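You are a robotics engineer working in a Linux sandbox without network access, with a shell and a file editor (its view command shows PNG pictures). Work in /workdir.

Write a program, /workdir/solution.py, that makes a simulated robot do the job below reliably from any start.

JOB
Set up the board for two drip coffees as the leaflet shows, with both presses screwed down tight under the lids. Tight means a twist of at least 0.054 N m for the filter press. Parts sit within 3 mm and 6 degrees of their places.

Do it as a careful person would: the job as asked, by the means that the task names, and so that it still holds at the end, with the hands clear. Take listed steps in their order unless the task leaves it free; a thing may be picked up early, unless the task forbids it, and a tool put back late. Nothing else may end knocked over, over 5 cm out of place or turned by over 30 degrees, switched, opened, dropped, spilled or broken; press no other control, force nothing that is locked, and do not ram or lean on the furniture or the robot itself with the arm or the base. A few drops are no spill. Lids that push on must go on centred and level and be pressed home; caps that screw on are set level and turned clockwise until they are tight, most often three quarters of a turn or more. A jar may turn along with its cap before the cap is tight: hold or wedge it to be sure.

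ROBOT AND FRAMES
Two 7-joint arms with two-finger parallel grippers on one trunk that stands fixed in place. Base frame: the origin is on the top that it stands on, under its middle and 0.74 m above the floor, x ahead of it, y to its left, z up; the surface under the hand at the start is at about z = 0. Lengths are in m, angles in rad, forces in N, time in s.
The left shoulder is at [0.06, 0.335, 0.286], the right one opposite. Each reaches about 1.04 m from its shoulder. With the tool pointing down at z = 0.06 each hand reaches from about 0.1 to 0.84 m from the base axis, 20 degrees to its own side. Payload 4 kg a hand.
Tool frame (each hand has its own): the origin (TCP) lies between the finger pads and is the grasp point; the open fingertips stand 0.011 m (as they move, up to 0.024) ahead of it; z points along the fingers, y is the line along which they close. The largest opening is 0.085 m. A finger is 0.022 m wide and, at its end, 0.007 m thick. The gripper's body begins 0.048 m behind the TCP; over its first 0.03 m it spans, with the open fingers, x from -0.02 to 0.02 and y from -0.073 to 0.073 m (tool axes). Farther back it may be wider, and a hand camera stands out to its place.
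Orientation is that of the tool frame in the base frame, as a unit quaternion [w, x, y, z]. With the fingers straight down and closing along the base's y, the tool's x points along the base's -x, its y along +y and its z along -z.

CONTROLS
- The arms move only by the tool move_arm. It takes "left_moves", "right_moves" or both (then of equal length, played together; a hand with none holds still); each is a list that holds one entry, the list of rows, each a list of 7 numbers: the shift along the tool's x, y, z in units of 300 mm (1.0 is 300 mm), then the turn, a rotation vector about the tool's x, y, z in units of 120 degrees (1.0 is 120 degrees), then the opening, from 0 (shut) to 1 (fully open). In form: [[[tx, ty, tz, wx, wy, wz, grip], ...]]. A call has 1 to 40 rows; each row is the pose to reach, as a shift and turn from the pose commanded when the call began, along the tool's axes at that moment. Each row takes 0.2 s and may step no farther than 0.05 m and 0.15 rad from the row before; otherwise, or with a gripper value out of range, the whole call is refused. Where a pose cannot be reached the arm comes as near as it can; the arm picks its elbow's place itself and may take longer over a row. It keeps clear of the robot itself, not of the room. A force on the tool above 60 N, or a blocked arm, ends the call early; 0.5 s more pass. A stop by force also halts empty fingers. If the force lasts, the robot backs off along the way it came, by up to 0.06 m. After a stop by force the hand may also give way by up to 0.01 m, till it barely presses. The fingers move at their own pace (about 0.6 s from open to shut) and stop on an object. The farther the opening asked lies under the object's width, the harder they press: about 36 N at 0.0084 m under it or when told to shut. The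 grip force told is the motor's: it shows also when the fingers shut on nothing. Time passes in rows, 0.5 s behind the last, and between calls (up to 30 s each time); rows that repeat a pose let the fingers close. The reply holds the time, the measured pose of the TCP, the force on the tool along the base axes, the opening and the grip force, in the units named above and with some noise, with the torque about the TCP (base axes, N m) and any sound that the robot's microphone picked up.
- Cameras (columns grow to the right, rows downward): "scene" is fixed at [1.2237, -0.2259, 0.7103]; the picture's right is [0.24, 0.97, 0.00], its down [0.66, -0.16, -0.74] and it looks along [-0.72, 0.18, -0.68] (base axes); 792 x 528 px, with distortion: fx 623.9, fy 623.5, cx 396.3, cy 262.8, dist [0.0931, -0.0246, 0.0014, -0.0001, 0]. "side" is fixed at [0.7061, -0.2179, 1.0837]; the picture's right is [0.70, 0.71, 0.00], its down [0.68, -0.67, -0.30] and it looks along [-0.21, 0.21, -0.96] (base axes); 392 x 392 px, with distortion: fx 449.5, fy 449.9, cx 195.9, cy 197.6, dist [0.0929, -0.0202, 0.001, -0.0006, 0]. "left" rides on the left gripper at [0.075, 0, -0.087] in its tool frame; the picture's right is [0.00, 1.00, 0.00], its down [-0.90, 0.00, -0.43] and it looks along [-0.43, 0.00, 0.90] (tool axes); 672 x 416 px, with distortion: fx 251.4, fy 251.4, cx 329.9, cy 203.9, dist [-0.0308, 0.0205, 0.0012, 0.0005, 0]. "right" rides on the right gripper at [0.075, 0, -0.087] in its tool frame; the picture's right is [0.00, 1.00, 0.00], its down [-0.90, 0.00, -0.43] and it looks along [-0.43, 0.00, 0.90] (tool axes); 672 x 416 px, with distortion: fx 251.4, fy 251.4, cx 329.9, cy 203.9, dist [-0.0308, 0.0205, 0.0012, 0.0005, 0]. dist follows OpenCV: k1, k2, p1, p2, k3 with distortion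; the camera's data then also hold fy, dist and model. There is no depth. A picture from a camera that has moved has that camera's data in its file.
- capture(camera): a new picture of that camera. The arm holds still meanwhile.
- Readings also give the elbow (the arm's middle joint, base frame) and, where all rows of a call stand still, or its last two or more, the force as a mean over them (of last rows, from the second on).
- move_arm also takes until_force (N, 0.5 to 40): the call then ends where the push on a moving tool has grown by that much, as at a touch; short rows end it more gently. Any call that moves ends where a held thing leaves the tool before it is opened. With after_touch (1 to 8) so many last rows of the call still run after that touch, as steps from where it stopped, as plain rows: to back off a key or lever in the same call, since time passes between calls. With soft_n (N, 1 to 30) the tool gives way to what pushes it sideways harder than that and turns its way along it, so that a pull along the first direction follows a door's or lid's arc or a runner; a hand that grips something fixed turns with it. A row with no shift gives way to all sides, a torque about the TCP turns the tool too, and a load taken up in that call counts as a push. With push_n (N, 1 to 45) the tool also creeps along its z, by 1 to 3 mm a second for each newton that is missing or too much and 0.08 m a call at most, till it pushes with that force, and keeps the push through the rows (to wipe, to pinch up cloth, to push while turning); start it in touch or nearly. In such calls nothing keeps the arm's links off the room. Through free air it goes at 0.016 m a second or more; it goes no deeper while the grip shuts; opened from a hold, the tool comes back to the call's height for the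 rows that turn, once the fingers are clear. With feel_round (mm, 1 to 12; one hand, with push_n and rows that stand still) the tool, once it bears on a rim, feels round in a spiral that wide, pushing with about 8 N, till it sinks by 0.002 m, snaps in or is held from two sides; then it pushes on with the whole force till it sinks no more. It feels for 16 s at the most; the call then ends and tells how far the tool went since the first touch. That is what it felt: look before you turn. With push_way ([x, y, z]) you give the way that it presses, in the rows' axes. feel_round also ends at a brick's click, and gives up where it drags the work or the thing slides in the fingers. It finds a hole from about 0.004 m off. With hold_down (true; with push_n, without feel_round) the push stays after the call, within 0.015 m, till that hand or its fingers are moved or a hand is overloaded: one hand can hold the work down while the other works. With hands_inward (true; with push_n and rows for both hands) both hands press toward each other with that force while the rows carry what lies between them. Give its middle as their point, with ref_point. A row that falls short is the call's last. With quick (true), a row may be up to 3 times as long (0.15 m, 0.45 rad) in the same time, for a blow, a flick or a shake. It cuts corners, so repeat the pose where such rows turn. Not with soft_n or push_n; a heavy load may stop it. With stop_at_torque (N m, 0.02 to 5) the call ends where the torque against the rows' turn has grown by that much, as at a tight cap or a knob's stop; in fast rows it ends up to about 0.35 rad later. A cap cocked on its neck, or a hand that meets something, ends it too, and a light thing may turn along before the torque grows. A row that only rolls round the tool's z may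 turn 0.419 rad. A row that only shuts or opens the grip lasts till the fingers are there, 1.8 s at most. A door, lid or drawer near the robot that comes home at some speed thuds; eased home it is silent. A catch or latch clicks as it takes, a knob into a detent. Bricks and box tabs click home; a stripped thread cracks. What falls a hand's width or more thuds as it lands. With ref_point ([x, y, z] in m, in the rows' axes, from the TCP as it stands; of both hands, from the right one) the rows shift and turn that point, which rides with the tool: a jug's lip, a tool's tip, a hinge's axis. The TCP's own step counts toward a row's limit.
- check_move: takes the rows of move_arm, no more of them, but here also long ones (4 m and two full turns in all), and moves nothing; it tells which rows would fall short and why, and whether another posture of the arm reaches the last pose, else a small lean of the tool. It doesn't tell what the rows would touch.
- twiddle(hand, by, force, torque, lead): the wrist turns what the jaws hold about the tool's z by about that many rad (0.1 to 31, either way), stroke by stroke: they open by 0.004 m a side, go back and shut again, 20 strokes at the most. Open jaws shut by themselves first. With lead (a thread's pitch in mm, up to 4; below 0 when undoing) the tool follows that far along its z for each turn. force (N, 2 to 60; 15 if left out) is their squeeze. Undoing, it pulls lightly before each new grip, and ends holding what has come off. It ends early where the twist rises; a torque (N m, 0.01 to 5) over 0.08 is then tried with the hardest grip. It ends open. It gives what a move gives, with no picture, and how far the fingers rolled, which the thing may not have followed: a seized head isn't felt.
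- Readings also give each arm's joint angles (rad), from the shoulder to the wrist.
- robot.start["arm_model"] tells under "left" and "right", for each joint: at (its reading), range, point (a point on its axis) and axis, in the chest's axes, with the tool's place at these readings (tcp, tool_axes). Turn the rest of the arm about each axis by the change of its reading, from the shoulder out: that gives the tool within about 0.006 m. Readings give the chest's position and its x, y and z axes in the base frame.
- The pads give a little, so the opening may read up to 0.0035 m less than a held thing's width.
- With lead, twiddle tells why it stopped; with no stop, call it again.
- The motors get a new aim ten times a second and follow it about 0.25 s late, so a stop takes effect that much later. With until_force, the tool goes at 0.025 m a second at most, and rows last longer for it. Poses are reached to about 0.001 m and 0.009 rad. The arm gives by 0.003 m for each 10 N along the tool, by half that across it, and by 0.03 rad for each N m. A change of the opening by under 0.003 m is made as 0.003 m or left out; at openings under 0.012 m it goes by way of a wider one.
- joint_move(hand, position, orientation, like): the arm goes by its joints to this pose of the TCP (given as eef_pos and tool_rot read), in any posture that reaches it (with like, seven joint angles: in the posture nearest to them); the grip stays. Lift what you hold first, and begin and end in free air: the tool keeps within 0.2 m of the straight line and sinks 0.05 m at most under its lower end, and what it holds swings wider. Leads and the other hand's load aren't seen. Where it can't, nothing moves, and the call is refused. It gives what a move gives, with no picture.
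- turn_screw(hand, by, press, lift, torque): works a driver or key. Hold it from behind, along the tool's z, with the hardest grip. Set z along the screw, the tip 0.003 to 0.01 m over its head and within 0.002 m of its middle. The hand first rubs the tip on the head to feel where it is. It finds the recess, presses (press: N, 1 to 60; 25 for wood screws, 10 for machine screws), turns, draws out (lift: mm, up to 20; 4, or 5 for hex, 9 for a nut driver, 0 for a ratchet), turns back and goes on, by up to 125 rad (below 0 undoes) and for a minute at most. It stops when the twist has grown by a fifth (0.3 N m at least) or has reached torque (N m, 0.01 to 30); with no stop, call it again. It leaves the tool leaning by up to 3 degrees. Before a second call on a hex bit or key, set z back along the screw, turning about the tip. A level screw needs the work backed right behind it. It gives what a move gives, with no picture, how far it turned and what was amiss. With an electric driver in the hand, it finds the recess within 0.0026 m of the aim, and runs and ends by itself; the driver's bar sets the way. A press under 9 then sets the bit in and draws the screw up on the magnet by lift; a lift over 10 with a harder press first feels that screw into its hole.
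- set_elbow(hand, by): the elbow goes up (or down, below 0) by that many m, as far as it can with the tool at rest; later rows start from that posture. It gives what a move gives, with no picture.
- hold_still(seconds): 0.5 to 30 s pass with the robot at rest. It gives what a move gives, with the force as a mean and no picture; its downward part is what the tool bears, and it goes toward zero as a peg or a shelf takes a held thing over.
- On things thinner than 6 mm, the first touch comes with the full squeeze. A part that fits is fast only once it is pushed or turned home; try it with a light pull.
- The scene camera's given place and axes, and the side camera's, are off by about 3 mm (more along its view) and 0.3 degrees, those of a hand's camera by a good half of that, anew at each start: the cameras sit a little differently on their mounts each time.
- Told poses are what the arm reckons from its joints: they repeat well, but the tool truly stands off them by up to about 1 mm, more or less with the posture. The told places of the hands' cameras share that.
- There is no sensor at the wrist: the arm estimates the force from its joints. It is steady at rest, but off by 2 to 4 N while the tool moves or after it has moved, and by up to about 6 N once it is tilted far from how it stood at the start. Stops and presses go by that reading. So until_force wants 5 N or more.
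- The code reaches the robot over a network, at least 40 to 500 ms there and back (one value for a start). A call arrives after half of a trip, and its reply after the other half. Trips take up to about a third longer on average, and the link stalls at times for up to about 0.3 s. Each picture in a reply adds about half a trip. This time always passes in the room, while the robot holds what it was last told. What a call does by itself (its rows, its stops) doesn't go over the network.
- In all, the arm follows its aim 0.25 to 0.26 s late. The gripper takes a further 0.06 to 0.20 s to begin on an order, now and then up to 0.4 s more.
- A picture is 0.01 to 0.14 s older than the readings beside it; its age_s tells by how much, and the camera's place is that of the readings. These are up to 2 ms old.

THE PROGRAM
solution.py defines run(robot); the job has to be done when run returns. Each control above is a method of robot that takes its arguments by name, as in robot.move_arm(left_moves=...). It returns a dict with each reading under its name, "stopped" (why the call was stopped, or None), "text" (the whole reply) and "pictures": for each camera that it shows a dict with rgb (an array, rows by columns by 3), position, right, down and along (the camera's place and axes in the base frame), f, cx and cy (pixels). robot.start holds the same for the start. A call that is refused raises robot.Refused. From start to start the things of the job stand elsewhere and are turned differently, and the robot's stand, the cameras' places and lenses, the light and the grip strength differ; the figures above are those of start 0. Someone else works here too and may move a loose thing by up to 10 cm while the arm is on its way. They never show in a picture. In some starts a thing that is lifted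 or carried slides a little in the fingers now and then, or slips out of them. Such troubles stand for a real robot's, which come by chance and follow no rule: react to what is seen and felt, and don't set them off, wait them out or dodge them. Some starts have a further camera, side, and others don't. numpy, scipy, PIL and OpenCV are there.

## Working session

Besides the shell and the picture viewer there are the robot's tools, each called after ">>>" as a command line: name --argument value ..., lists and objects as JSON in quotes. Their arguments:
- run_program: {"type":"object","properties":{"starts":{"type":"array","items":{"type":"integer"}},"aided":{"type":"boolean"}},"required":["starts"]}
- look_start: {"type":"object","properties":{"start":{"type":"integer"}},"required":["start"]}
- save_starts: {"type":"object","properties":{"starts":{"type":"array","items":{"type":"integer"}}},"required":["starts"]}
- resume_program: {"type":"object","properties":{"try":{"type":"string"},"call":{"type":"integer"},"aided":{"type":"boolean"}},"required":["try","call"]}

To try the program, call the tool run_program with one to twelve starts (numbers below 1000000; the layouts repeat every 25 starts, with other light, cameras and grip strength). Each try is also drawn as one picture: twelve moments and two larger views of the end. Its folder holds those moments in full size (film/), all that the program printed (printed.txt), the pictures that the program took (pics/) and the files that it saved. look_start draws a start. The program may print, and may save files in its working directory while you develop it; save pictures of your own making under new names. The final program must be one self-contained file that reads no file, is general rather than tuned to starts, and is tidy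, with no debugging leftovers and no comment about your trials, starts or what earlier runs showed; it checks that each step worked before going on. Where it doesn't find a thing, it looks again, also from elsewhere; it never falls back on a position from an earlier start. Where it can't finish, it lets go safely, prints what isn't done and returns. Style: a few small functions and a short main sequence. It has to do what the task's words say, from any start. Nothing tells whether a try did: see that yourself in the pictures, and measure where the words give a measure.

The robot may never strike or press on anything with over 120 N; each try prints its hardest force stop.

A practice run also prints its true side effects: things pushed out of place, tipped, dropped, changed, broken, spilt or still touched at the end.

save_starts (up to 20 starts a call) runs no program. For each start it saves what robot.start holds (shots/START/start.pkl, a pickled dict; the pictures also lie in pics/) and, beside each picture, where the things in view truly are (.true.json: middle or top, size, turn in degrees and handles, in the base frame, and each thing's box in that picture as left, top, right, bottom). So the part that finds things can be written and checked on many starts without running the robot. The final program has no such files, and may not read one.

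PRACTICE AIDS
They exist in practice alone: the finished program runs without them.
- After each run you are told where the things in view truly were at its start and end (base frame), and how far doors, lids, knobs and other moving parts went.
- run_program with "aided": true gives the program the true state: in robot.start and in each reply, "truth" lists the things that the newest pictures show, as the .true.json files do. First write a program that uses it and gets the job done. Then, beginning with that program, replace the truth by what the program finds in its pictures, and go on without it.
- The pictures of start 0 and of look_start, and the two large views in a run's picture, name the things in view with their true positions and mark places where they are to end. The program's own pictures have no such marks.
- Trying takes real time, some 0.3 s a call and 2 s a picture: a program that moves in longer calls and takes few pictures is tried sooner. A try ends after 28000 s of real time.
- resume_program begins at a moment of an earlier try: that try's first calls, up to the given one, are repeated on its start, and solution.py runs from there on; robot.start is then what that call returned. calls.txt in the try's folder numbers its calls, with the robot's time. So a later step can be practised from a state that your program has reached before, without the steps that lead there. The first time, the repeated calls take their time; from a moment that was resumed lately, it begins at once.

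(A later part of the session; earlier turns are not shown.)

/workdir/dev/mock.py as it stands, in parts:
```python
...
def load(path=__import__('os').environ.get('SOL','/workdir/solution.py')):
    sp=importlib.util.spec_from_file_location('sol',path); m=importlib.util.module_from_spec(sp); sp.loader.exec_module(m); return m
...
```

```bash
cd /workdir && cat dev/p4_skills.py
```

```text
# ---------------------------------------------------------------- looking around

def look(arm):
    return View(arm.robot.capture(camera=arm.side)["pictures"][arm.side], arm.mount)


def fixed_views(robot):
    names = [name for name in robot.start["pictures"] if name not in SHOULDERS]
    return [View(robot.capture(camera=name)["pictures"][name]) for name in names]


def overlook(arm, point, turn=0.0):
    """A view from high up with the point in its middle."""
    turns, tilts = np.mgrid[-0.9:0.91:0.3, 0:1.1:0.15].reshape(2, -1)
    poses = np.stack(np.broadcast_arrays(*point, arm.azimuth(point) + turns, tilts), -1)
    poses[:, :3] -= tool_axes(poses) @ (LENS + 0.44 * SIGHT)
    arm.travel(arm.rank(poses[:, None], abs(tilts - 0.4) + 0.3 * abs(turns - turn), hand_balls(FULL_OPENING)))
    if arm.opening < FULL_OPENING:
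        arm.grip(FULL_OPENING)
    return look(arm)


def look_down(arm, slot, heading=None):
    """A close view from straight above a slot of the board, at about the given heading."""
    point = arm.table.recess(slot) + [0, 0, arm.table.top(slot) + (0.16 if arm.load else 0.08)]
    headings = arm.azimuth(point) + np.linspace(-1.9, 1.9, 39)
    poses = np.c_[point - ASIDE * direction(headings), headings, 0 * headings]
    costs = abs(wrap(headings - (arm.aim[3] if heading is None else heading)))
    arm.travel(arm.rank(poses[:, None], costs, arm.balls()))
    return look(arm)


def calibrate(arm):
    """Find the board, and how the hand camera sits from its recesses seen from several sides."""
    table, pictures = arm.table, []
    views = [overlook(arm, table.recess(0))] + fixed_views(arm.robot)
    table.leaflet, table.board = find_leaflet(views), find_board(views)
    for slot, height, turn in [(0, .2, 1.4), (-1, .11, 1.4), (1, .11, 0), (-1, .2, 0), (1, .2, -1.4), (0, .11, -1.4)]:
        turns = np.linspace(-1.5, 1.5, 16)
        point = table.recess(slot) + [0, 0, height]
        poses = np.stack(np.broadcast_arrays(*point, arm.azimuth(point) + turns, 0), -1)
        arm.travel(arm.rank(poses[:, None], abs(turns - turn), arm.balls()))
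        pictures.append(look(arm).picture)
    arm.mount, table.board = fit_mount(pictures, table.board)


def follow_board(arm):
    """Find the board again, and measure its place by what shows in its outer slots."""
    table = arm.table
    table.move_board(find_board([look(arm)] + fixed_views(arm.robot)))
    first, last = (sight_seat(look_down(arm, slot), table, slot) for slot in (-1, 1))
    table.move_board(np.r_[(first + last)[:2] / 2, np.arctan2(*(last - first)[1::-1])])


def survey(main):
    """Look the table over from both hands, from other places too till all parts are found."""
    table, views, seen = main.table, [], []
    for shift, turn in ((0, 0), (0.13, 0.6), (-0.13, -0.6)):
        for arm in (main, main.other):
            for along in np.linspace(-0.45, 0.45, 4) + shift:
                with suppress(Trouble):
                    views.append(overlook(arm, on_table(table.leaflet, [(along, -0.3, 0)])[0], turn))
                    seen += sightings(views[-1])
        table.leaflet = find_leaflet(views[-8:] + fixed_views(main.robot))
        table.parts = [p for p in table.parts if p.slot is not None]
        add_parts(table, seen)
        table.free_points += [p.foot for p in table.parts]
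        print("survey", len(views), " ".join(f"{p.name[:2]}{p.support:.1f}" for p in table.loose()))
        if not any(map(table.lacks, KINDS)):
            return


# ---------------------------------------------------------------- picking and placing

def open_for(part):
    return min(part.kind.width + 0.022, 0.08)


def ways_in(goals, aside=0.0):
    """For each goal: the pose to look from, poses between, and the goal itself."""
    start = backed_off(goals, HOVER)
    start[:, :3] -= aside * direction(goals[:, 3])
    return np.stack([start, goals + UP * HOVER, goals + UP * HOVER / 2, backed_off(goals, HOVER / 2), goals], 1)


def grasps(arm, part, tilts):
    """The ways in which the arm can pick the part up, the best first."""
    turn, tilt = (a.ravel() for a in np.meshgrid(np.arange(-1.8, 1.81, 0.12), tilts))
    headings = arm.azimuth(part.foot) + turn
    tips = tip_height(part, headings)
    costs = 3 * abs(tilt) + (0.2 + abs(tilt)) * abs(turn) + 40 * (tips - part.kind.tips)
    ways = ways_in(grasp_poses(part, part.foot, headings, tilt, tips))
    return arm.rank(ways, costs, hand_balls(open_for(part)), part.foot)


def approach(arm, part, tilts):
    """Look at the part from close by, and return the pose in which to grip it."""
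    arm.opening = open_for(part)
    for _ in range(3):
        *_, heading, tilt = arm.travel(grasps(arm, part, tilts))[-1]
        arm.grip(open_for(part))
        foot, tips = part.foot, tip_height(part, heading)
        sight(look(arm), part, 0.015)
        if np.linalg.norm(part.foot - foot) < 0.008 and tip_height(part, heading) == tips:
            return grasp_poses(part, part.foot, heading, tilt, tips)
    raise Trouble(f"a {part.name} does not stay put")


def pick(arm, part, tilts=(0.0,)):
    """Grip the part, if it is still there once the fingers are around it, and lift it."""
    goal = approach(arm, part, tilts)
    arm.go(backed_off(goal, HOVER - 0.015))
    if arm.move(goal, step=0.006, until_force=10) and locate(look(arm), part.kind.rings, part.foot, 0.004) is not None:
        arm.grip(0)
    if not arm.holds(part):
        arm.grip(open_for(part))
        arm.go(backed_off(goal, HOVER))
        raise Trouble(f"the grip missed a {part.name}")
    arm.load, arm.load_tilt = part, goal[4]
    arm.load_offset = (part.foot - goal[:3]) @ tool_axes(goal) * [1, 0, 1]
    arm.table.parts.remove(part)
    part.yaw -= goal[3]
    arm.go(goal + UP * HOVER, step=0.02)


def carrying_poses(arm, foot, headings):
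    """Poses in which the held part stands upright at foot."""
    poses = np.stack(np.broadcast_arrays(*np.moveaxis(foot, -1, 0), headings, arm.load_tilt), -1)
    poses[..., :3] -= tool_axes(poses) @ arm.load_offset
    return poses


def put_down(arm, foot, heading, slot=None):
    """Lower the held part till it bears. If that is where it should, centre it and let go.

    A part that slips out on the way down is taken to lie below, till a look tells otherwise.
    """
    part, goal = arm.load, carrying_poses(arm, foot, heading)
    entry, centre = (0.012, foot) if slot is None else (arm.table.top(slot) - foot[2], arm.table.recess(slot))
    if (arm.move([goal + UP * HOVER, goal + UP * (entry + 0.03)], step=0.03)
            and arm.move(goal + UP * (entry + 0.009), step=0.01)):
        arm.move(goal - UP * 0.006, step=0.0015, until_force=6)
    miss = arm.pose() - goal
    print("lowered", part.name, slot, (miss[:3] * 1000).round(1), arm.holds(part))
    if arm.holds(part):
        if not -0.004 < miss[2] < np.clip(entry - 0.0025, 0.003, 0.012):
            arm.go(goal + UP * HOVER, step=0.02)
            raise Trouble(f"a {part.name} did not go into its place")
        arm.move(arm.aim + np.r_[(centre - foot - miss[:3])[:2], 0, 0, 0], step=0.001)
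        arm.grip(open_for(part))
    part.foot, part.slot, part.yaw = foot, slot, part.yaw + heading
    arm.table.parts.append(part)
    arm.load = None
    arm.go(goal + UP * HOVER, step=0.02)


def free_spots(arm, main):
    """Ways to set the held part down in the open, where the main arm can pick it up."""
    table, part = arm.table, arm.load
    spots = on_table(table.leaflet, np.mgrid[-0.45:0.46:0.03, -0.5:-0.15:0.03, 0:1].reshape(3, -1).T)
    gap = table.gap(spots + [0, 0, 0.01], part.kind.radius)
    reach = np.hypot(*(spots - SHOULDERS[main.side])[:, :2].T)
    costs = 3 * abs(reach - 0.45) + 30 * np.maximum(0.08 - gap, 0)
    keep = (gap > 0.025) & (reach > 0.3) & (reach < 0.66)
    spots, costs = spots[keep], costs[keep]
    turns = np.array([-0.5, 0, 0.5])
    goals = carrying_poses(arm, spots[:, None], arm.azimuth(spots)[:, None] + turns).reshape(-1, 5)
    costs = (costs[:, None] + 0.3 * abs(turns)).ravel()
    return arm.rank(ways_in(goals)[:, 1:], costs, hand_balls(open_for(part)))


def set_aside(arm, main):
    """Stand the held part on a free spot of the table."""
    goal = arm.travel(free_spots(arm, main))[-1]
    put_down(arm, goal[:3] + tool_axes(goal) @ arm.load_offset, goal[3])


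def fetch(main, name):
    """Take a loose part upright into the main hand; one out of its reach is brought nearer."""
    choices = [(ranked[0][0] + 0.3 * (arm is not main) + 1.5 * (tilts is TILTS), arm, part, tilts)
               for part in main.table.loose(name)
               for arm, tilts in ((main, (0.0,)), (main, TILTS), (main.other, TILTS))
               if (ranked := grasps(arm, part, tilts))]
    if not choices:
        raise Trouble(f"there is no {name} within reach")
    _, arm, part, tilts = min(choices, key=lambda choice: choice[0])
    if tilts is TILTS:
        pick(arm, part, TILTS)
        set_aside(arm, main)
    pick(main, part)


def seatings(arm, foot):
    """Ways to bring the held part to foot; a chamber with its handles along the board."""
    turns = np.arange(-1.9, 1.91, 0.1)
    headings, costs = arm.azimuth(foot) + turns, 0.3 * abs(turns)
    if arm.load.name == "chamber":
        miss = wrap(headings + arm.load.yaw - arm.table.board[2], np.pi)
        headings, costs = headings - miss * (abs(miss) < 0.1), costs + 20 * abs(miss) * (abs(miss) >= 0.1)
    return arm.rank(ways_in(carrying_poses(arm, foot, headings), ASIDE), costs, hand_balls(open_for(arm.load)), foot)


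def seat(arm, slot):
    """Look at what is to take the held part in a slot, and set the part on it."""
    table, height = arm.table, [0, 0, arm.load.kind.seat]
    for _ in range(3):
        heading = arm.travel(seatings(arm, table.recess(slot) + height))[0, 3]
        offset = np.inf
        with suppress(Trouble):
            offset = sight_seat(look(arm), table, slot) - table.recess(slot)
        print("seat", np.round(offset * 1000, 1))
        if np.linalg.norm(offset) < 0.0045:
            return put_down(arm, table.recess(slot) + offset + height, heading, slot)
        follow_board(arm)
    raise Trouble("the board does not stay put")


def askew(table, chamber):
    """The turn that would bring a chamber's handles in line with the board."""
    return wrap(table.board[2] - chamber.yaw, np.pi)


def sits_well(arm, part):
    """Look whether an assembled part is centred in its slot, and a chamber in line."""
    view = look_down(arm, part.slot)
    if locate(view, part.kind.rings, part.foot, 0.012) is None:
        arm.table.parts.remove(part)
    sight(view, part, 0.012)
    offset = np.linalg.norm((part.foot - arm.table.recess(part.slot))[:2])
    print("sits", part.name, part.slot, ((part.foot - arm.table.recess(part.slot))[:2] * 1000).round(1), round(np.degrees(askew(arm.table, part)), 1) if part.name == "chamber" else "", round(LAST[-1], 2))
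    return offset < 0.0022 and (part.name != "chamber" or abs(askew(arm.table, part)) < 0.055)


# ---------------------------------------------------------------- screwing

def roll_range(arm, point):
    """Middle and width of the range of headings through which the hand can roll on a knob."""
    headings = arm.azimuth(point) + np.linspace(-1.9, 1.9, 39)
    joints = posture(arm.side, np.stack(np.broadcast_arrays(*point[:2], RIM_GRIP, headings, 0), -1))
    blocked = np.flatnonzero(np.r_[True, arm.room(joints, hand_balls(0.03), point) < 0.012, True])
    widest = np.diff(blocked).argmax()
    if blocked[widest + 1] - blocked[widest] < 9:
        raise Trouble("there is no room to turn a press")
    low, high = headings[blocked[widest]], headings[blocked[widest + 1] - 2]
    return (low + high) / 2, high - low


def reach_knob(arm, pose, opening):
    """Bring the fingers down to a press's knob."""
    if arm.opening != opening:
        arm.grip(opening)
    arm.travel([(0, np.array([pose + UP * 0.025, pose]))])
    arm.go(pose, step=0.006, until_force=10)


def twist(arm, angle, force):
    """Turn clockwise while pushing down. The push bends the arm outwards, which is made up for."""
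    spot, idle = arm.aim, arm.reading("force")[2]
    for _ in range(9):
        lacking = force + idle - arm.reading("force")[2]
        if lacking < 1.5:
            break
        depth = min(lacking / STIFFNESS, 0.004)
        shift = 0.3 * depth * direction(arm.azimuth(spot)) + 0.7 * (arm.pose() - spot)[:3]
        arm.go(arm.aim - [*shift[:2], depth, 0, 0], step=0.002)
    arm.go(arm.aim - angle * (TURN + UP * LEAD / (2 * np.pi)))
    pushed = arm.reading("force")
    arm.go(np.r_[spot[:2], arm.pose()[2] + 0.0005, arm.aim[3:]], step=0.003)
    Dev.pushed = pushed, idle


def turned_along(arm, chamber, heading):
    """Lift the hand off the knob and see how far the chamber has gone round with it."""
    before = chamber.yaw
    arm.go(arm.aim + UP * 0.025, step=0.015)
    sight(look_down(arm, chamber.slot, heading), chamber, 0.008)
    return (before - chamber.yaw + 0.4) % np.pi - 0.4


def turn_knob(arm, slot, angle, lean):
    """Grip the knob, set the chamber straight by it (but for lean), and screw the press in.

    Return the turn that was made and how much of it the chamber went along with.
    """
    table = arm.table
    chamber, press = table.stack(slot)[-2:]
    middle, width = roll_range(arm, chamber.foot)
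    angle = min(angle, width - 0.2, 2.4)
    start = middle + angle / 2
    heading = np.clip(start - askew(table, chamber) - lean, middle - width / 2, middle + width / 2)
    reach_knob(arm, np.r_[chamber.foot[:2], RIM_GRIP, heading, 0], 0.03)
    arm.grip(0)
    if not arm.holds(press):
        if not press.turned:
            table.parts.remove(press)
        raise Trouble("the grip missed a press")
    arm.go(np.r_[table.recess(slot)[:2], RIM_GRIP, start, 0], step=0.002)
    chamber.yaw += start - heading
    if angle:
        twist(arm, angle, 6)
    arm.grip(0.03)
    followed = turned_along(arm, chamber, start)
    press.turned += angle - followed
    if press.turned > 23 or followed > 0.1: print("knob", *np.degrees([angle, followed, press.turned, -askew(table, chamber)]).round(1), ((chamber.foot - table.recess(slot))[:2] * 1000).round(1), round(LAST[-1], 2))
    return angle, followed


def tighten(arm, chamber):
    """Twist the knob with shut fingertips pressed hard on its top.

    Under that push the chamber only turns along at well over the twist that counts as tight.
    Tell whether it did.
    """
    middle, _ = roll_range(arm, chamber.foot)
    reach_knob(arm, np.r_[chamber.foot[:2], KNOB_TOP + finger_lead(0) + 0.0015, middle + 0.5, 0], 0)
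    twist(arm, 1.0, 23)
    followed = turned_along(arm, chamber, middle)
    print("tighten", round(np.degrees(followed), 1), Dev.pushed, ((chamber.foot - arm.table.recess(chamber.slot))[:2] * 1000).round(1))
    return followed > 0.045


def screw_down(arm, slot):
    """Screw the press in till it takes the chamber along, tighten it, and set both straight."""
    chamber, press = arm.table.stack(slot)[-2:]
    sight(look_down(arm, slot), chamber, 0.008)
    for _ in range(50):
        if press.tight:
            turn_knob(arm, slot, 0, 0)
            if sits_well(arm, chamber):
                return
            continue
        angle = max(THREAD - 0.4 - press.turned, 0.16, press.turned - THREAD - 0.5)
        angle, followed = turn_knob(arm, slot, angle, 0.07)
        if followed > 0.07 + 0.03 * angle:
            turn_knob(arm, slot, 0, 0.07)
            press.tight = tighten(arm, chamber)
    raise Trouble("a press does not come tight")


# ---------------------------------------------------------------- the job

def install(main, name, slot):
    """Put a part of this name in its slot, and again if it does not sit well."""
    for _ in range(4):
        part = next((p for p in main.table.stack(slot) if p.name == name), None)
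        if part is None:
            fetch(main, name)
        elif name == "press":
            return screw_down(main, slot)
        elif sits_well(main, part):
            return
        else:
            pick(main, part)
        seat(main, slot)
    raise Trouble(f"a {name} does not sit well")


def free_hands(main):
    """Stand down whatever is still held, and draw the fingers clear of everything."""
    for arm in (main, main.other):
        if arm.load and arm.holds(arm.load):
            set_aside(arm, main)
        elif not arm.resting:
            arm.load = None
            arm.grip(min(arm.reading("gripper_width") + 0.015, FULL_OPENING))
            arm.move(arm.aim + UP * np.clip(0.21 - arm.aim[2], 0, 0.05))


def persist(task, main, *details):
    """Do a task. After trouble, free the hands, look around anew and begin it again."""
    for attempt in range(8):
        try:
            if attempt:
                free_hands(main)
                survey(main)
            return task(main, *details)
        except (Trouble, main.robot.Refused) as trouble:
            print("Trouble:", trouble)
    raise Trouble("there was too much trouble")


def set_up(robot):
    """Both arms and a first idea of the table. Return the arm that suits the board best."""
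    views = [View(picture) for picture in robot.start["pictures"].values()]
    free_points = [np.zeros(3), *SHOULDERS.values()] + [np.array(robot.start[f"{s}_eef_pos"]) for s in SHOULDERS]
    table = Table(find_leaflet(views), find_board(views), free_points)
    left, right = Arm(robot, "left", table), Arm(robot, "right", table)
    left.other, right.other = right, left
    return min(left, right, key=lambda arm: max(abs(np.hypot(*(table.recess(slot) - SHOULDERS[arm.side])[:2]) - 0.47)
                                                for slot in (-1, 1)))


def run(robot):
    main, steps = set_up(robot), list(STEPS)
    try:
        main.other.unfold()
        main.unfold()
        persist(calibrate, main)
        persist(survey, main)
        while steps:
            persist(install, main, *steps[0])
            steps.pop(0)
    except (Trouble, robot.Refused) as trouble:
        print(f"Stopped, as {trouble}. Not done:", ", ".join(name for name, _ in steps))
        with suppress(Trouble, robot.Refused):
            free_hands(main)
    with suppress(Trouble, robot.Refused):
        main.rest()
```

```bash
cd /workdir && cat mk.sh dev/p9_dev.py dev/x_topple.py dev/lg.py dev/vt.py dev/data.py; ls; ls dev
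```

```text
cd /workdir; cat dev/p0_head.py dev/p1_geom.py dev/p2_vision.py dev/p3_arm.py dev/p4_skills.py dev/p9_dev.py > solution.py; python3 -c "import ast;ast.parse(open('/workdir/solution.py').read())"; python3 -m pyflakes solution.py 2>/dev/null | head

# ---- development logging
import sys as _sys, pickle as _pk, time as _time
class Dev: log=[]; pushed=None
class Proxy:
    def __init__(s,r): s._r=r; s.start=r.start; s.Refused=r.Refused; s.n=0; s.t={}; s.last=r.start
    def __getattr__(s,name):
        f=getattr(s._r,name)
        def call(**kw):
            t=_time.time(); out=f(**kw); s.n+=1; a=s.t.setdefault(name,[0,0]); a[0]+=1; a[1]+=_time.time()-t
            fr=_sys._getframe(1); tags=[]
            while fr and len(tags)<6: tags.append(f'{fr.f_code.co_name}:{fr.f_lineno}'); fr=fr.f_back
            if name=='check_move':
                if any('fall short' in k and v for k,v in out.items()): print(s.n,'CHECK',out['text'][:300].replace('\n',' | '))
                return out
            s.last={**s.last,**out}
            Dev.log.append(dict(n=s.n,name=name,tags=tags,kw={k:v for k,v in kw.items() if 'moves' not in k},side=[k[:-6] for k in kw if 'moves' in k],reply={k:v for k,v in out.items() if k!='pictures'}))
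            extra=[l for l in out['text'].split('\n') if not any(k in l for k in ('_eef_pos','_tool_rot','_force:','_ft_torque','_gripper_','joint angles','_elbow','chest','time_s','joints allow','mean force','changed by as much as was asked','truth','picture'))]
            if any(extra) and name!='capture': print(s.n,s.last['time_s'],tags[1:4],extra)
            return out
        return call
_run=run
def run(robot):
    p=Proxy(robot); Dev.robot=p; t=_time.time()
    import contextlib,builtins
    F=open('full.txt','w'); P=builtins.print
    def pr(*a):
        P(*a,file=F,flush=True)
        if a[0] in ('Trouble:','sim','tighten') or not isinstance(a[0],str) or a[0].startswith('Stop'): P(*a)
    globals()['print']=pr
    try: _run(p)
    finally:
        print('sim',p.last['time_s'],'real',round(_time.time()-t),'cpu',round(_time.process_time()),p.n)
        _pk.dump(Dev.log,open('log.pkl','wb'))


def run(robot):
    p=Proxy(robot); main=set_up(p); rng=np.random.default_rng(int(abs(main.table.board[0])*1e5))
    try:
        main.other.unfold(); main.unfold(); calibrate(main); survey(main); table=main.table
        for name in ('glass','lid','press'):
            done=False
            for k in rng.permutation(8):
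                arm=(main,main.other)[k%2]; t0,t1=[(-0.55,1.0),(0.95,-0.62)][k//2%2]; parts=table.loose(name)
                if len(parts)<2: break
                part=parts[k//4]
                if not grasps(arm,part,(t0,)): continue
                try:
                    pick(arm,part,(t0,))
                    arm.load_tilt=t1; arm.load_offset=np.array([0,0,-0.03])@tool_axes(np.r_[0,0,0,0,t1])+[0,0,0.015]
                    spots=on_table(table.leaflet,np.mgrid[-0.4:0.41:0.03,-0.46:-0.15:0.03,0:1].reshape(3,-1).T)
                    spots=spots[table.gap(spots+[0,0,0.01],0.05)>0.025]; spots=spots[rng.permutation(len(spots))[:60]]
                    turns=rng.uniform(-1.6,1.6,(len(spots),4))
                    goals=carrying_poses(arm,spots[:,None],arm.azimuth(spots)[:,None]+turns).reshape(-1,5)
                    goal=arm.travel(arm.rank(ways_in(goals)[:,1:],rng.random(len(goals)),hand_balls(0.08)))[-1]
                    arm.go(goal+UP*0.02,step=0.02); arm.move(goal-UP*0.01,step=0.002,until_force=6); arm.grip(open_for(part)); arm.load=None
                    arm.go(backed_off(arm.aim,0.06)+UP*0.06,step=0.02)
                    table.parts.append(Part('tin',(goal[:3]+tool_axes(goal)@arm.load_offset)*[1,1,0])); table.parts.append(Part('glass',table.parts[-1].foot)) if name=='glass' and 0 else 0
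                    print('toppled',name,arm.side,goal.round(2)); break
                except Trouble as e: print(e); free_hands(main)
        main.rest(); main.other.rest(); print('rest at call',p.n)
        for shift,turn in((0,0),(0.13,0.6)):
            for arm in (main, main.other):
                for along in np.linspace(-0.45, 0.45, 4) + shift:
                    with suppress(Trouble): survey_view(arm,along,turn)
            fixed_views(p)
    finally: _pk.dump(Dev.log,open('log.pkl','wb'))
def survey_view(arm,along,turn):
    def survey(): overlook(arm, on_table(arm.table.leaflet, [(along, -0.3, 0)])[0], turn)
    survey()
import pickle,sys,numpy as np
from scipy.spatial.transform import Rotation as Rot
np.set_printoptions(precision=4,suppress=True,linewidth=220)
def heading(q):
    a=Rot.from_quat(np.roll(q,-1)).as_matrix(); h=np.arctan2(a[0,1],-a[1,1]); return np.degrees(h),np.degrees(np.arctan2(a[0,2]*np.cos(h)+a[1,2]*np.sin(h),-a[2,2])),np.degrees(np.arcsin(a[2,1]))
def show(run,a,b,near=0.03):
    L=pickle.load(open(f'/workdir/runs/{run}/log.pkl','rb')); p=None
    for e in L:
        r=e['reply']; tags=' '.join(t.split(':')[0] for t in e['tags'] if t.split(':')[0] not in('<genexpr>','send','move','go','run','install'))[:34]
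        if e['side']: p=np.array(r[e['side'][0]+'_eef_pos'])
        if not a<=e['n']<=b: continue
        if e['side']:
            h=e['side'][0]; hd=heading(r[h+'_tool_rot'])
            print(e['n'],r['time_s'],tags,h[0],p,'h%.1f t%.1f r%.1f'%hd,'F',r[h+'_force'],'w',r[h+'_gripper_width'],r[h+'_gripper_force'],'q',np.round(r[h+'_joint angles'],2) if '-q' in sys.argv else r[h+'_joint angles'][2],e['kw'] or '','STOP' if r['stopped'] else '')
        else:
            print(e['n'],'   ',e['name'],tags,' '.join(f"{t['name'].split()[-1]}:{t['centre']},{t['yaw']},{t['tilt']}" for t in r.get('truth',[]) if p is not None and np.hypot(*(np.array(t['centre'][:2])-p[:2]))<near))
if __name__=='__main__': show(sys.argv[1],int(sys.argv[2]),int(sys.argv[3]))
import sys,pickle,time,numpy as np,cv2
sys.path.insert(0,'/workdir/dev'); sys.path.insert(0,'/workdir')
from functools import cached_property
np.set_printoptions(precision=3,suppress=True,linewidth=200)
for f in('p0_head','p1_geom','p2_vision','p3_arm'): exec(compile(open(f'/workdir/dev/{f}.py').read(),f,'exec'),globals())
from data import captures,RUNS,montage
from vis import load
from lay import truth
def place(T,n):
    t=[t for t in T if t['name'].endswith(n)][0]; return np.array([*t['centre'][:2],np.radians(t['yaw'])])
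def startpics(i): return pickle.load(open(f'/workdir/shots/{i}/start.pkl','rb'))['pictures']
def hand(c):
    st=c['state']; h=c['cam']; return np.array(st[h+'_eef_pos']),Rotation.from_quat(np.roll(st[h+'_tool_rot'],-1)).as_matrix()
def things(c): return [dict(name=t['name'].split()[-1],foot=np.array([*t['centre'][:2],t['foot_top_z'][0]]),yaw=np.radians(t['yaw']),tilt=t['tilt']) for t in c['truth'] if t['name'].split()[-1] in KINDS]
def target(c,ahead=0.0):
    p,R=hand(c); q=p+R[:,2]*ahead; T=things(c)
    return min(T,key=lambda t:np.hypot(*(t['foot']-q)[:2])-0.02*t['foot'][2]) if T else None
def crop(c,foot,w=56,scale=2.0):
    V=View(load(c['png'])); u,v=V.pixels(foot).round().astype(int); im=cv2.copyMakeBorder(cv2.imread(c['png']),200,200,200,200,0)
    u=int(np.clip(u,0,671)); v=int(np.clip(v,0,415))
    return cv2.resize(im[v+200-w:v+200+w,u+200-w:u+200+w],None,fx=scale,fy=scale,interpolation=cv2.INTER_CUBIC)
def cases(line,runs=None):
    M=pickle.load(open('/workdir/v/mounts.pkl','rb'))
    for r in runs or RUNS[1:]:
        for c in captures(r):
            if c['lines'][1] in line.split() and c['cam']==M[r][0] and hand(c)[1][2,2]<-0.999:
                yield r,c,View(load(c['png']),M[r][1]),M[r]
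import pickle,glob,os,sys,numpy as np,cv2
sys.path.insert(0,'/workdir/dev')
from vis import load
def captures(run):
    """list of dict(n,tags,png,truth,cam,arm state)"""
    L=pickle.load(open(f'/workdir/runs/{run}/log.pkl','rb')); out=[]; st={}
    F=sorted((f for f in glob.glob(f'/workdir/runs/{run}/pics/*.png') if not os.path.basename(f).startswith('000')),key=lambda f:int(os.path.basename(f).split('_')[0]))
    for e in L:
        r=e['reply']
        if 'left_eef_pos' in r: st=r
        if e['name']=='capture':
            cam=e['kw']['camera']
            if len(out)>=len(F): break
            f=F[len(out)]; assert cam in f,(f,e['n'])
            out.append(dict(n=e['n'],tags=[t.split(':')[0] for t in e['tags']],lines=e['tags'],png=f,truth=r.get('truth',[]),cam=cam,state=st))
    return out
RUNS=['019_start0']+[f'022_start{i}' for i in (1,2,3,5,7,8,9,12,15,17,18,21)]
def montage(ims,cols,path,scale=1.0):
    h=max(i.shape[0] for i in ims); w=max(i.shape[1] for i in ims); rows=-(-len(ims)//cols)
    M=np.zeros((rows*h,cols*w,3),np.uint8)
    for k,i in enumerate(ims): M[k//cols*h:k//cols*h+i.shape[0],k%cols*w:k%cols*w+i.shape[1]]=i
    if scale!=1: M=cv2.resize(M,None,fx=scale,fy=scale,interpolation=cv2.INTER_AREA if scale<1 else cv2.INTER_CUBIC)
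    cv2.imwrite(path,M)
dev
dev_v1
dev_v2
full.txt
lay.py
log.pkl
mk.sh
mk_truth.sh
pics
runs
shots
solution.py
start0
v
base.py
data.py
dbg.py
ev.py
ev2.py
ev3.py
feas.py
k0.py
lg.py
mock.py
p0_head.py
p1_geom.py
p2_truth.py
p2_vision.py
p3_arm.py
p4_skills.py
p9_dev.py
scr.py
t_cal.py
t_cal2.py
t_fall.py
t_fit.py
t_fp.py
t_fp2.py
t_fp3.py
t_h0.py
t_h1.py
t_ih.py
t_mv.py
t_out.py
t_slip.py
t_sv.py
t_tone.py
vis.py
vt.py
x1.py
x_head.py
x_topple.py
```

```bash
cd /workdir && cat dev/t_fall.py; cat dev/mock.py; cat /tmp/b.py
```

```text
exec(open('/workdir/dev/vt.py').read())
FALL={'glass':(0.04,[(0.0235,0),(0.0245,0.008),(0.028,0.072)]),'lid':(0.007,[(0.0282,0.007),(0.0225,0),(0.0075,0.033)]),'press':(0.001,[(0.0222,0.001),(0.0075,0.045)])}
def lying_rings(name):
    waist,rings=FALL[name]; (r0,h0),(r1,h1)=rings[0],rings[-1]
    slope=np.arctan2(r0-r1,h1-h0); a=np.linspace(0,2*np.pi,16,endpoint=False)
    pts=np.array([np.c_[0*a+waist-h,r*np.cos(a),r*np.sin(a)] for r,h in rings]).reshape(-1,3)
    pts=Rotation.from_euler('y',-slope).apply(pts)
    return pts-[0,0,pts[:,2].min()]
def edges(view,blur):
    im=cv2.GaussianBlur(view.image*np.float32([1,2]),(0,0),0.6)
    down,right=np.gradient(im,axis=(0,1))
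    e=((right+1j*down)**2).sum(-1)/((right**2+down**2).sum(-1)+0.03**2)
    return cv2.GaussianBlur(np.float32(np.dstack([e.real,e.imag])),(0,0),blur)
def scores(views,pts,places,gap):
    P=np.float32(on_table(places,pts)); out=[]
    for v in views:
        E=edges(v,gap*v.picture['f']/np.linalg.norm(v.position[2])*0.5); s=[]
        for part in np.array_split(P,len(P)//20000+1):
            px=np.float32(v.pixels(part)); z=(px@np.complex64([1,1j])).reshape(len(part),-1,16)
            t=(np.roll(z,1,2)-np.roll(z,-1,2)).reshape(len(part),-1)
            T=cv2.remap(E,px,None,cv2.INTER_LINEAR)@np.complex64([1,1j])
            s.append(-(T*np.exp(-2j*np.angle(t))).real.mean(1))
        out.append(np.concatenate(s))
    return np.array(out)
def find(views,name,table):
    pts=lying_rings(name)
    spots=on_table(table.leaflet,np.mgrid[-0.65:0.65:0.008,-0.65:0:0.008,0:1].reshape(3,-1).T)
    spots=spots[table.gap(spots+[0,0,0.01],0.015)>0]
    places=(spots[:,None]+np.arange(0,6.28,np.pi/8)[:,None]*[0,0,1]).reshape(-1,3)
    steps=np.mgrid[-1:2,-1:2,-30:31:30].reshape(3,-1).T
    for gap in 0.008*0.7**np.arange(5):
        S=scores(views,pts,places,gap); s=np.sort(S,0)[-3:].mean(0)
        o=np.argsort(-s)[:600]; best=places[o]
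        places=np.unique((best[:,None]+steps*gap/3).reshape(-1,3),axis=0)
    far=[i for i in o if 0]
    return best[0],s[o[0]],S[:,o[0]]
def surveys(run):
    out=[];cur=[]
    for c in captures(run):
        if 'survey' in c['tags'] and c['cam'] in('left','right'): cur.append(c)
        elif cur and c['cam']=='scene': out.append(cur); cur=[]
    return out
if __name__=='__main__':
  for run,name in [('026_start18','glass'),('025_start1','lid')]:
    SV=surveys(run)
    for k in (0,-3,-2):
        C=SV[k]; T={}
        for c in C:
            for t in c['truth']: T[(t['name'],tuple(np.round(t['centre'],2)))]=t
        T=list(T.values()); P=[Part(t['name'].split()[-1],np.array([*t['centre'][:2],0])) for t in T if t['name'].split()[-1] in KINDS and t['tilt']<20]
        table=Table(place(T,'leaflet'),place(T,'board'),[],P); views=[View(load(c['png'])) for c in C]
        print(run,k,[(t['centre'],t['yaw'],t['tilt']) for t in T if t['tilt']>20])
        for n in FALL:
            t0=time.time(); b,s,S=find(views,n,table); print('   ',n,b*[1,1,57.3],round(s,2),S.round(2),round(time.time()-t0))
import sys,pickle,numpy as np,importlib.util,time
sys.path.insert(0,'/workdir')
from lay import truth
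from scipy.spatial.transform import Rotation as Rot
def load(path=__import__('os').environ.get('SOL','/workdir/solution.py')):
    sp=importlib.util.spec_from_file_location('sol',path); m=importlib.util.module_from_spec(sp); sp.loader.exec_module(m); return m
class Mock:
    class Refused(Exception): pass
    def __init__(s,i,S,slip=0,seed=0):
        s.S=S; s.st=pickle.load(open(f'/workdir/shots/{i}/start.pkl','rb')); T=truth(i); s.rng=np.random.default_rng(seed); s.slip=slip
        s.fix={t['name'].split()[-1]:np.array([*t['centre'][:2],np.radians(t['yaw'])]) for t in T if t['name'].split()[-1] in('board','leaflet')}
        s.T=[dict(name=t['name'].split()[-1],foot=np.array([*t['centre'][:2],0.]),yaw=np.radians(t['yaw']),turn=0) for t in T if t['name'].split()[-1] in S.KINDS]
        s.p={h:np.array(s.st[h+'_eef_pos']) for h in('left','right')}
        s.R={h:Rot.from_quat(np.roll(s.st[h+'_tool_rot'],-1)) for h in s.p}; s.w={h:0.085 for h in s.p}; s.held={h:None for h in s.p}; s.t=0; s.F={h:0 for h in s.p}; s.depth={h:0 for h in s.p}; s.calls=0
        s.start={**s.st,**s.reply()}; s.start['pictures']=s.st['pictures']
        class View:
            def __init__(v,p,m=None): v.picture=p
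        S.View=View; S.find_leaflet=lambda v:s.fix['leaflet'].copy(); S.find_board=lambda v:s.fix['board'].copy(); S.fit_mount=lambda p,b:(np.zeros(6),s.fix['board'].copy())
        S.sightings=lambda v:[S.Sighting(t['name'],t['foot'].copy(),1,t['foot']+[0,0,1]) for t in s.T if t['foot'][2]<0.005]
        def locate(v,rings,guess,reach):
            S.LAST.append(1)
            if rings is S.RECESS: c=list(S.on_table(s.fix['board'],[(k*0.085,0,0.02) for k in(-1,0,1)]))
            else: c=[t['foot'] for t in s.T if S.KINDS[t['name']].rings is rings]
            f=min(c,key=lambda f:np.linalg.norm(f-guess))
            return np.r_[f[:2],guess[2]] if np.linalg.norm((f-guess)[:2])<reach else None
        S.locate=locate
        S.handle_yaw=lambda v,foot:min((t for t in s.T if t['name']=='chamber'),key=lambda t:np.linalg.norm(t['foot']-foot))['yaw']%np.pi
    def reply(s,stopped=None,text=''):
        s.calls+=1
        r={'stopped':stopped,'text':text,'time_s':round(s.t,1),'pictures':{k:{} for k in('left','right','scene','side')}}
        for h in s.p: r.update({h+'_eef_pos':(s.p[h]+[0,0,s.depth[h]]).tolist(),h+'_tool_rot':np.roll(s.R[h].as_quat(),1).tolist(),h+'_gripper_width':s.w[h],h+'_gripper_force':36,h+'_force':[0,0,s.depth[h]*2000]})
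        return r
    def capture(s,camera): return s.reply()
    def check_move(s,**kw):
        assert len(list(kw.values())[0][0])<=40; s.calls+=1
        return {'text':''}
    def carry(s,h,p,R):
        p0,R0=s.p[h],s.R[h]; t=s.held[h]; M=R*R0.inv(); dy=M.as_rotvec()[2]; s.p[h],s.R[h]=p,R
        pr=[u for u in s.T if u['name']=='press' and u.get('in') and np.hypot(*(u['foot']-p)[:2])<0.012]
        top=0.173 if s.w[h]==0 and not t else s.S.RIM_GRIP-0.0005
        s.depth[h]=max(0,top-p[2]) if pr and (t is pr[0] or s.w[h]==0) else 0
        if pr and (t is pr[0] or s.depth[h]>0.005):
            u=pr[0]; free=min(-dy*0.99,8*np.pi-u['turn']) if s.depth[h]>0.001 else 0
            u['turn']+=free; u['in']['yaw']+=(dy+free)*(1 if t else 0.25)
        elif t:
            t['foot']=p+M.apply(t['foot']-p0); t['yaw']+=dy
            if t['foot'][2]>0.05 and s.rng.random()<s.slip:
                tb=s.S.Table(s.fix['leaflet'],s.fix['board'],[],[s.S.Part(u['name'],u['foot']) for u in s.T if u is not t])
                c=p*[1,1,0]+np.c_[s.rng.normal(size=(300,2))*np.linspace(0,0.15,300)[:,None],np.zeros(300)]
                t['foot']=c[np.argmax(tb.gap(c,s.S.KINDS[t['name']].radius)>0.01)]; s.held[h]=None; s.w[h]=0; print('SLIP',t['name'],t['foot'].round(2)); return True
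    def joint_move(s,hand,position,orientation,like):
        s.t+=2
        if s.carry(hand,np.array(position),Rot.from_quat(np.roll(orientation,-1))): return s.reply('left','commanded pose is now the measured one')
        return s.reply()
    def move_arm(s,until_force=None,**kw):
        (k,(rows,)),=kw.items(); h=k[:-6]; rows=np.array(rows,float); assert len(rows)<=40
        z=np.vstack([np.zeros(7),rows]); d=np.diff(z,axis=0)
        assert np.linalg.norm(d[:,:3],axis=1).max()*0.3<=0.0501,('step',np.linalg.norm(d[:,:3],axis=1).max()*0.3)
        RR=Rot.from_rotvec(z[:,3:6]*np.radians(120)); assert (RR[:-1].inv()*RR[1:]).magnitude().max()<=0.15
        assert 0<=rows[:,6].min() and rows[:,6].max()<=1
        s.t+=0.2*len(rows)+0.7
        p0,R0=s.p[h],s.R[h]; p=p0+R0.apply(rows[-1,:3]*0.3); R=R0*RR[-1]; stopped=None; t=s.held[h]
        if t and until_force: p=p+[0,0,0.006]; stopped='force'
        if s.carry(h,p,R): return s.reply('left','commanded pose is now the measured one')
        g=rows[-1,6]*0.085
        if g<0.001 and not t and s.w[h]>0:
            c=[u for u in s.T if np.hypot(*(u['foot']-p)[:2])<0.03 and p[2]<u['foot'][2]+s.S.KINDS[u['name']].height+0.018 and not (u.get('in') and p[2]>0.1705)]
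            u=max(c,key=lambda u:u['foot'][2]+s.S.KINDS[u['name']].height) if c else None
            s.held[h]=u; s.w[h]=s.S.KINDS[u['name']].width if u else 0
        elif g>0.001:
            if t and t['name']=='press' and t['foot'][2]>0.09: t['in']=min((u for u in s.T if u['name']=='chamber'),key=lambda u:np.linalg.norm(u['foot']-t['foot']))
            s.held[h]=None; s.w[h]=g; s.depth[h]=0
        return s.reply(stopped)
if __name__=='__main__':
    import io,contextlib,os
    os.chdir('/workdir'); slip=float(os.environ.get('SLIP',0))
    for i in map(int,sys.argv[1:]):
        S=load(); m=Mock(i,S,slip,int(os.environ.get('SEED',0))+i); ev=[]
        op=S.pick
        def pk(arm,part,tilts=(0.0,)):
            f=part.foot.copy()
            try: op(arm,part,tilts)
            finally:
                q=arm.pose()
                if len(tilts)>1: ev.append(f'{part.name[:2]}:{arm.side[0]}{np.degrees(q[4]):.0f}')
        S.pick=pk
        orr=S.roll_range; seen=set()
        def rr(a,p): r=orr(a,p); seen.add(f'{a.side[0]}roll{r[1]:.1f}'); return r
        S.roll_range=rr
        buf=io.StringIO(); t=time.time()
        try:
            with contextlib.redirect_stdout(buf): S.run(m)
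        except Exception as e:
            import traceback; traceback.print_exc()
        out=buf.getvalue()+open('full.txt').read()*(len(sys.argv)==2)
        print(i,'sim',round(m.t),'calls',m.calls,f'{time.time()-t:.0f}s',' '.join(ev),seen,'slips',out.count('SLIP'),'done',sum(u['foot'][2]>0.005 for u in m.T),[round(np.degrees(u['turn'])) for u in m.T if u['name']=='press'],flush=True)
        for l in out.split('\n'):
            if ('Trouble' in l and not (slip and ('stopped on its way' in l or 'did not go' in l))) or 'Stopped' in l or len(sys.argv)==2 or ('survey' in l and not slip): print('    ',l[:150])
import pickle,glob,numpy as np,os
np.set_printoptions(precision=3,suppress=True,linewidth=200)
for f in sorted(glob.glob('/workdir/runs/*/log.pkl')):
    try: L=pickle.load(open(f,'rb'))
    except Exception as e: print(f,e); continue
    last=None; out=[]; lifts=0
    for i,e in enumerate(L):
        if not isinstance(e,dict) or 'reply' not in e: break
        r=e['reply']; h=e['side'][0] if e.get('side') else e['kw'].get('hand')
        if h and 'stopped' in r:
            if r['stopped'] and 'left the tool' in r['stopped']:
                p=np.array(r[h+'_eef_pos']); q=np.array(last[h+'_eef_pos']); w=last[h+'_gripper_width']
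                nxt=[t for x in L[i+1:i+25] for t in x['reply'].get('truth',[]) if x['name']=='capture' and np.hypot(*(np.array(t['centre'][:2])-p[:2]))<0.12 and t['name'].split()[-1] not in('board','leaflet')]
                d={(t['name'].split()[-1],tuple(t['centre']),t['tilt']) for t in nxt}
                out.append(f"   n{e['n']} t{r['time_s']} {[t.split(':')[0] for t in e['tags'][:4]]} w{w} from {q} at {p} {r['stopped'][:18]} -> {d}")
            if last and r[h+'_gripper_force']>10 and last[h+'_gripper_force']<5 and r[h+'_gripper_width']>0.005 and not any('screw' in t or 'knob' in t for t in e['tags']): lifts+=1
            last=r
    print(f.split('/')[-2],'grips',lifts); 
    for o in out: print(o[:420])
```

```bash
cd /workdir && ls runs/027_start31; cut -c1-250 runs/027_start31/printed.txt | head -20; tail -5 runs/027_start31/calls.txt; python3 - <<'E'
import pickle
L=pickle.load(open('/workdir/runs/027_start31/log.pkl','rb'))
print(len(L))
for e in L[-12:]:
    r=e['reply']
    print(e['n'],e['name'],e['tags'][:4],e['side'],{k:r[k] for k in r if any(s in k for s in('eef','joint a','stopped','tool_rot'))})
E
```

```text
calls.txt
film
film.png
log.pkl
pics
printed.txt
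solution.py
marks 17 0.41 [-1.5 -0.6 -2.1 -1.3  6.6  1.8]
survey 8 li0.9 gl0.8 pl0.8 ch0.7 ch0.7 pr0.6 gl0.6 pr0.5 li0.4 ti0.3 pl0.1
88 163.8 ['go:544', 'run:1127', '<module>:74'] ['right hand out of reach, approached as far as the arm can: row 6 (row 6: joint 6 at its end (1 is at the shoulder); short by 0.013 m and 0.017 rad)']
toppled glass right [ 0.38  0.08  0.04  0.47 -0.62]
REFUSED it found no way there; nothing moved
REFUSED it found no way there; nothing moved
REFUSED it found no way there; nothing moved
REFUSED it found no way there; nothing moved
REFUSED it found no way there; nothing moved
REFUSED it found no way there; nothing moved
REFUSED it found no way there; nothing moved
REFUSED it found no way there; nothing moved
REFUSED it found no way there; nothing moved
REFUSED it found no way there; nothing moved
REFUSED it found no way there; nothing moved
REFUSED it found no way there; nothing moved
the right arm finds no way
REFUSED it found no way there; nothing moved
REFUSED it found no way there; nothing moved
REFUSED it found no way there; nothing moved
99 183.5 s capture
100 185.1 s move_arm
101 187.0 s move_arm
102 188.2 s move_arm
103 190.7 s move_arm
81
91 joint_move ['swing:553', 'follow:619', 'travel:641', 'approach:761'] [] {'stopped': None, 'left_eef_pos': [0.64, 0.3294, 0.8652], 'left_tool_rot': [0.002, 0.708, -0.002, 0.706], 'left_joint angles': [-0.026, 0.0, -0.019, 1.037, -0.021, 0.539, 0.017], 'right_eef_pos': [0.8533, -0.122, 0.1608], 'right_tool_rot': [0.077, 0.921, 0.067, 0.375], 'right_joint angles': [0.407, 0.96, 0.042, 1.096, 0.744, 0.494, -0.808]}
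92 joint_move ['swing:553', 'follow:619', 'travel:641', 'approach:761'] [] {'stopped': None, 'left_eef_pos': [0.64, 0.3294, 0.8652], 'left_tool_rot': [0.001, 0.708, -0.001, 0.706], 'left_joint angles': [-0.026, 0.0, -0.019, 1.037, -0.021, 0.539, 0.017], 'right_eef_pos': [0.8001, -0.0901, 0.1802], 'right_tool_rot': [-0.129, 0.852, 0.254, 0.439], 'right_joint angles': [0.168, 0.82, -0.038, 1.494, 1.304, -0.302, -1.035]}
93 move_arm ['move:531', 'go:544', 'follow:622', 'travel:641'] ['right'] {'stopped': None, 'left_eef_pos': [0.6399, 0.3294, 0.8653], 'left_tool_rot': [0.002, 0.708, -0.001, 0.706], 'left_joint angles': [-0.026, 0.0, -0.019, 1.037, -0.021, 0.539, 0.017], 'right_eef_pos': [0.8015, -0.0909, 0.1007], 'right_tool_rot': [-0.13, 0.851, 0.254, 0.442], 'right_joint angles': [0.257, 0.962, 0.117, 1.517, 0.951, -0.461, -0.745]}
95 move_arm ['grip:561', 'approach:762', 'pick:772', 'run:1119'] ['right'] {'stopped': None, 'left_eef_pos': [0.64, 0.3294, 0.8652], 'left_tool_rot': [0.002, 0.708, -0.002, 0.706], 'left_joint angles': [-0.026, 0.0, -0.019, 1.037, -0.021, 0.539, 0.017], 'right_eef_pos': [0.8004, -0.0908, 0.0988], 'right_tool_rot': [-0.129, 0.852, 0.254, 0.439], 'right_joint angles': [0.257, 0.963, 0.117, 1.518, 0.951, -0.459, -0.745]}
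96 capture ['look:665', 'approach:764', 'pick:772', 'run:1119'] [] {'stopped': None}
97 move_arm ['move:531', 'go:544', 'pick:773', 'run:1119'] ['right'] {'stopped': None, 'left_eef_pos': [0.64, 0.3294, 0.8652], 'left_tool_rot': [0.001, 0.708, -0.001, 0.706], 'left_joint angles': [-0.026, 0.0, -0.019, 1.037, -0.021, 0.539, 0.017], 'right_eef_pos': [0.8106, -0.0843, 0.0889], 'right_tool_rot': [-0.13, 0.852, 0.254, 0.438], 'right_joint angles': [0.255, 0.997, 0.103, 1.47, 0.969, -0.438, -0.764]}
98 move_arm ['move:531', 'pick:774', 'run:1119', '<module>:74'] ['right'] {'stopped': None, 'left_eef_pos': [0.64, 0.3294, 0.8652], 'left_tool_rot': [0.002, 0.708, -0.001, 0.706], 'left_joint angles': [-0.026, 0.0, -0.019, 1.037, -0.021, 0.539, 0.017], 'right_eef_pos': [0.8624, -0.0511, 0.046], 'right_tool_rot': [-0.13, 0.852, 0.254, 0.438], 'right_joint angles': [0.248, 1.169, 0.033, 1.192, 1.117, -0.328, -0.913]}
99 capture ['look:665', 'pick:774', 'run:1119', '<module>:74'] [] {'stopped': None}
100 move_arm ['grip:561', 'pick:775', 'run:1119', '<module>:74'] ['right'] {'stopped': None, 'left_eef_pos': [0.64, 0.3294, 0.8652], 'left_tool_rot': [0.001, 0.708, -0.001, 0.706], 'left_joint angles': [-0.026, 0.0, -0.019, 1.037, -0.021, 0.539, 0.017], 'right_eef_pos': [0.8623, -0.0509, 0.0464], 'right_tool_rot': [-0.129, 0.852, 0.254, 0.438], 'right_joint angles': [0.25, 1.169, 0.033, 1.194, 1.114, -0.33, -0.911]}
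101 move_arm ['move:531', 'go:544', 'pick:784', 'run:1119'] ['right'] {'stopped': None, 'left_eef_pos': [0.64, 0.3294, 0.8652], 'left_tool_rot': [0.001, 0.708, -0.001, 0.706], 'left_joint angles': [-0.026, 0.0, -0.019, 1.037, -0.021, 0.539, 0.017], 'right_eef_pos': [0.8611, -0.0507, 0.136], 'right_tool_rot': [-0.129, 0.853, 0.254, 0.438], 'right_joint angles': [0.225, 1.016, -0.017, 1.206, 1.58, -0.267, -1.361]}
102 move_arm ['move:531', 'go:544', 'follow:616', 'travel:641'] ['right'] {'stopped': None, 'left_eef_pos': [0.6401, 0.3295, 0.8652], 'left_tool_rot': [0.002, 0.708, -0.001, 0.706], 'left_joint angles': [-0.026, 0.0, -0.019, 1.037, -0.021, 0.539, 0.017], 'right_eef_pos': [0.8616, -0.0513, 0.1809], 'right_tool_rot': [-0.13, 0.852, 0.254, 0.439], 'right_joint angles': [0.332, 0.953, 0.204, 1.194, 1.663, -0.394, -1.593]}
103 move_arm ['move:531', 'go:544', 'follow:616', 'travel:641'] ['right'] {'stopped': None, 'left_eef_pos': [0.6401, 0.3294, 0.8652], 'left_tool_rot': [0.001, 0.708, -0.001, 0.706], 'left_joint angles': [-0.026, 0.0, -0.019, 1.037, -0.021, 0.539, 0.017], 'right_eef_pos': [0.8612, -0.0512, 0.2401], 'right_tool_rot': [-0.129, 0.853, 0.254, 0.438], 'right_joint angles': [0.389, 0.887, 0.333, 1.145, 1.84, -0.494, -1.854]}
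```

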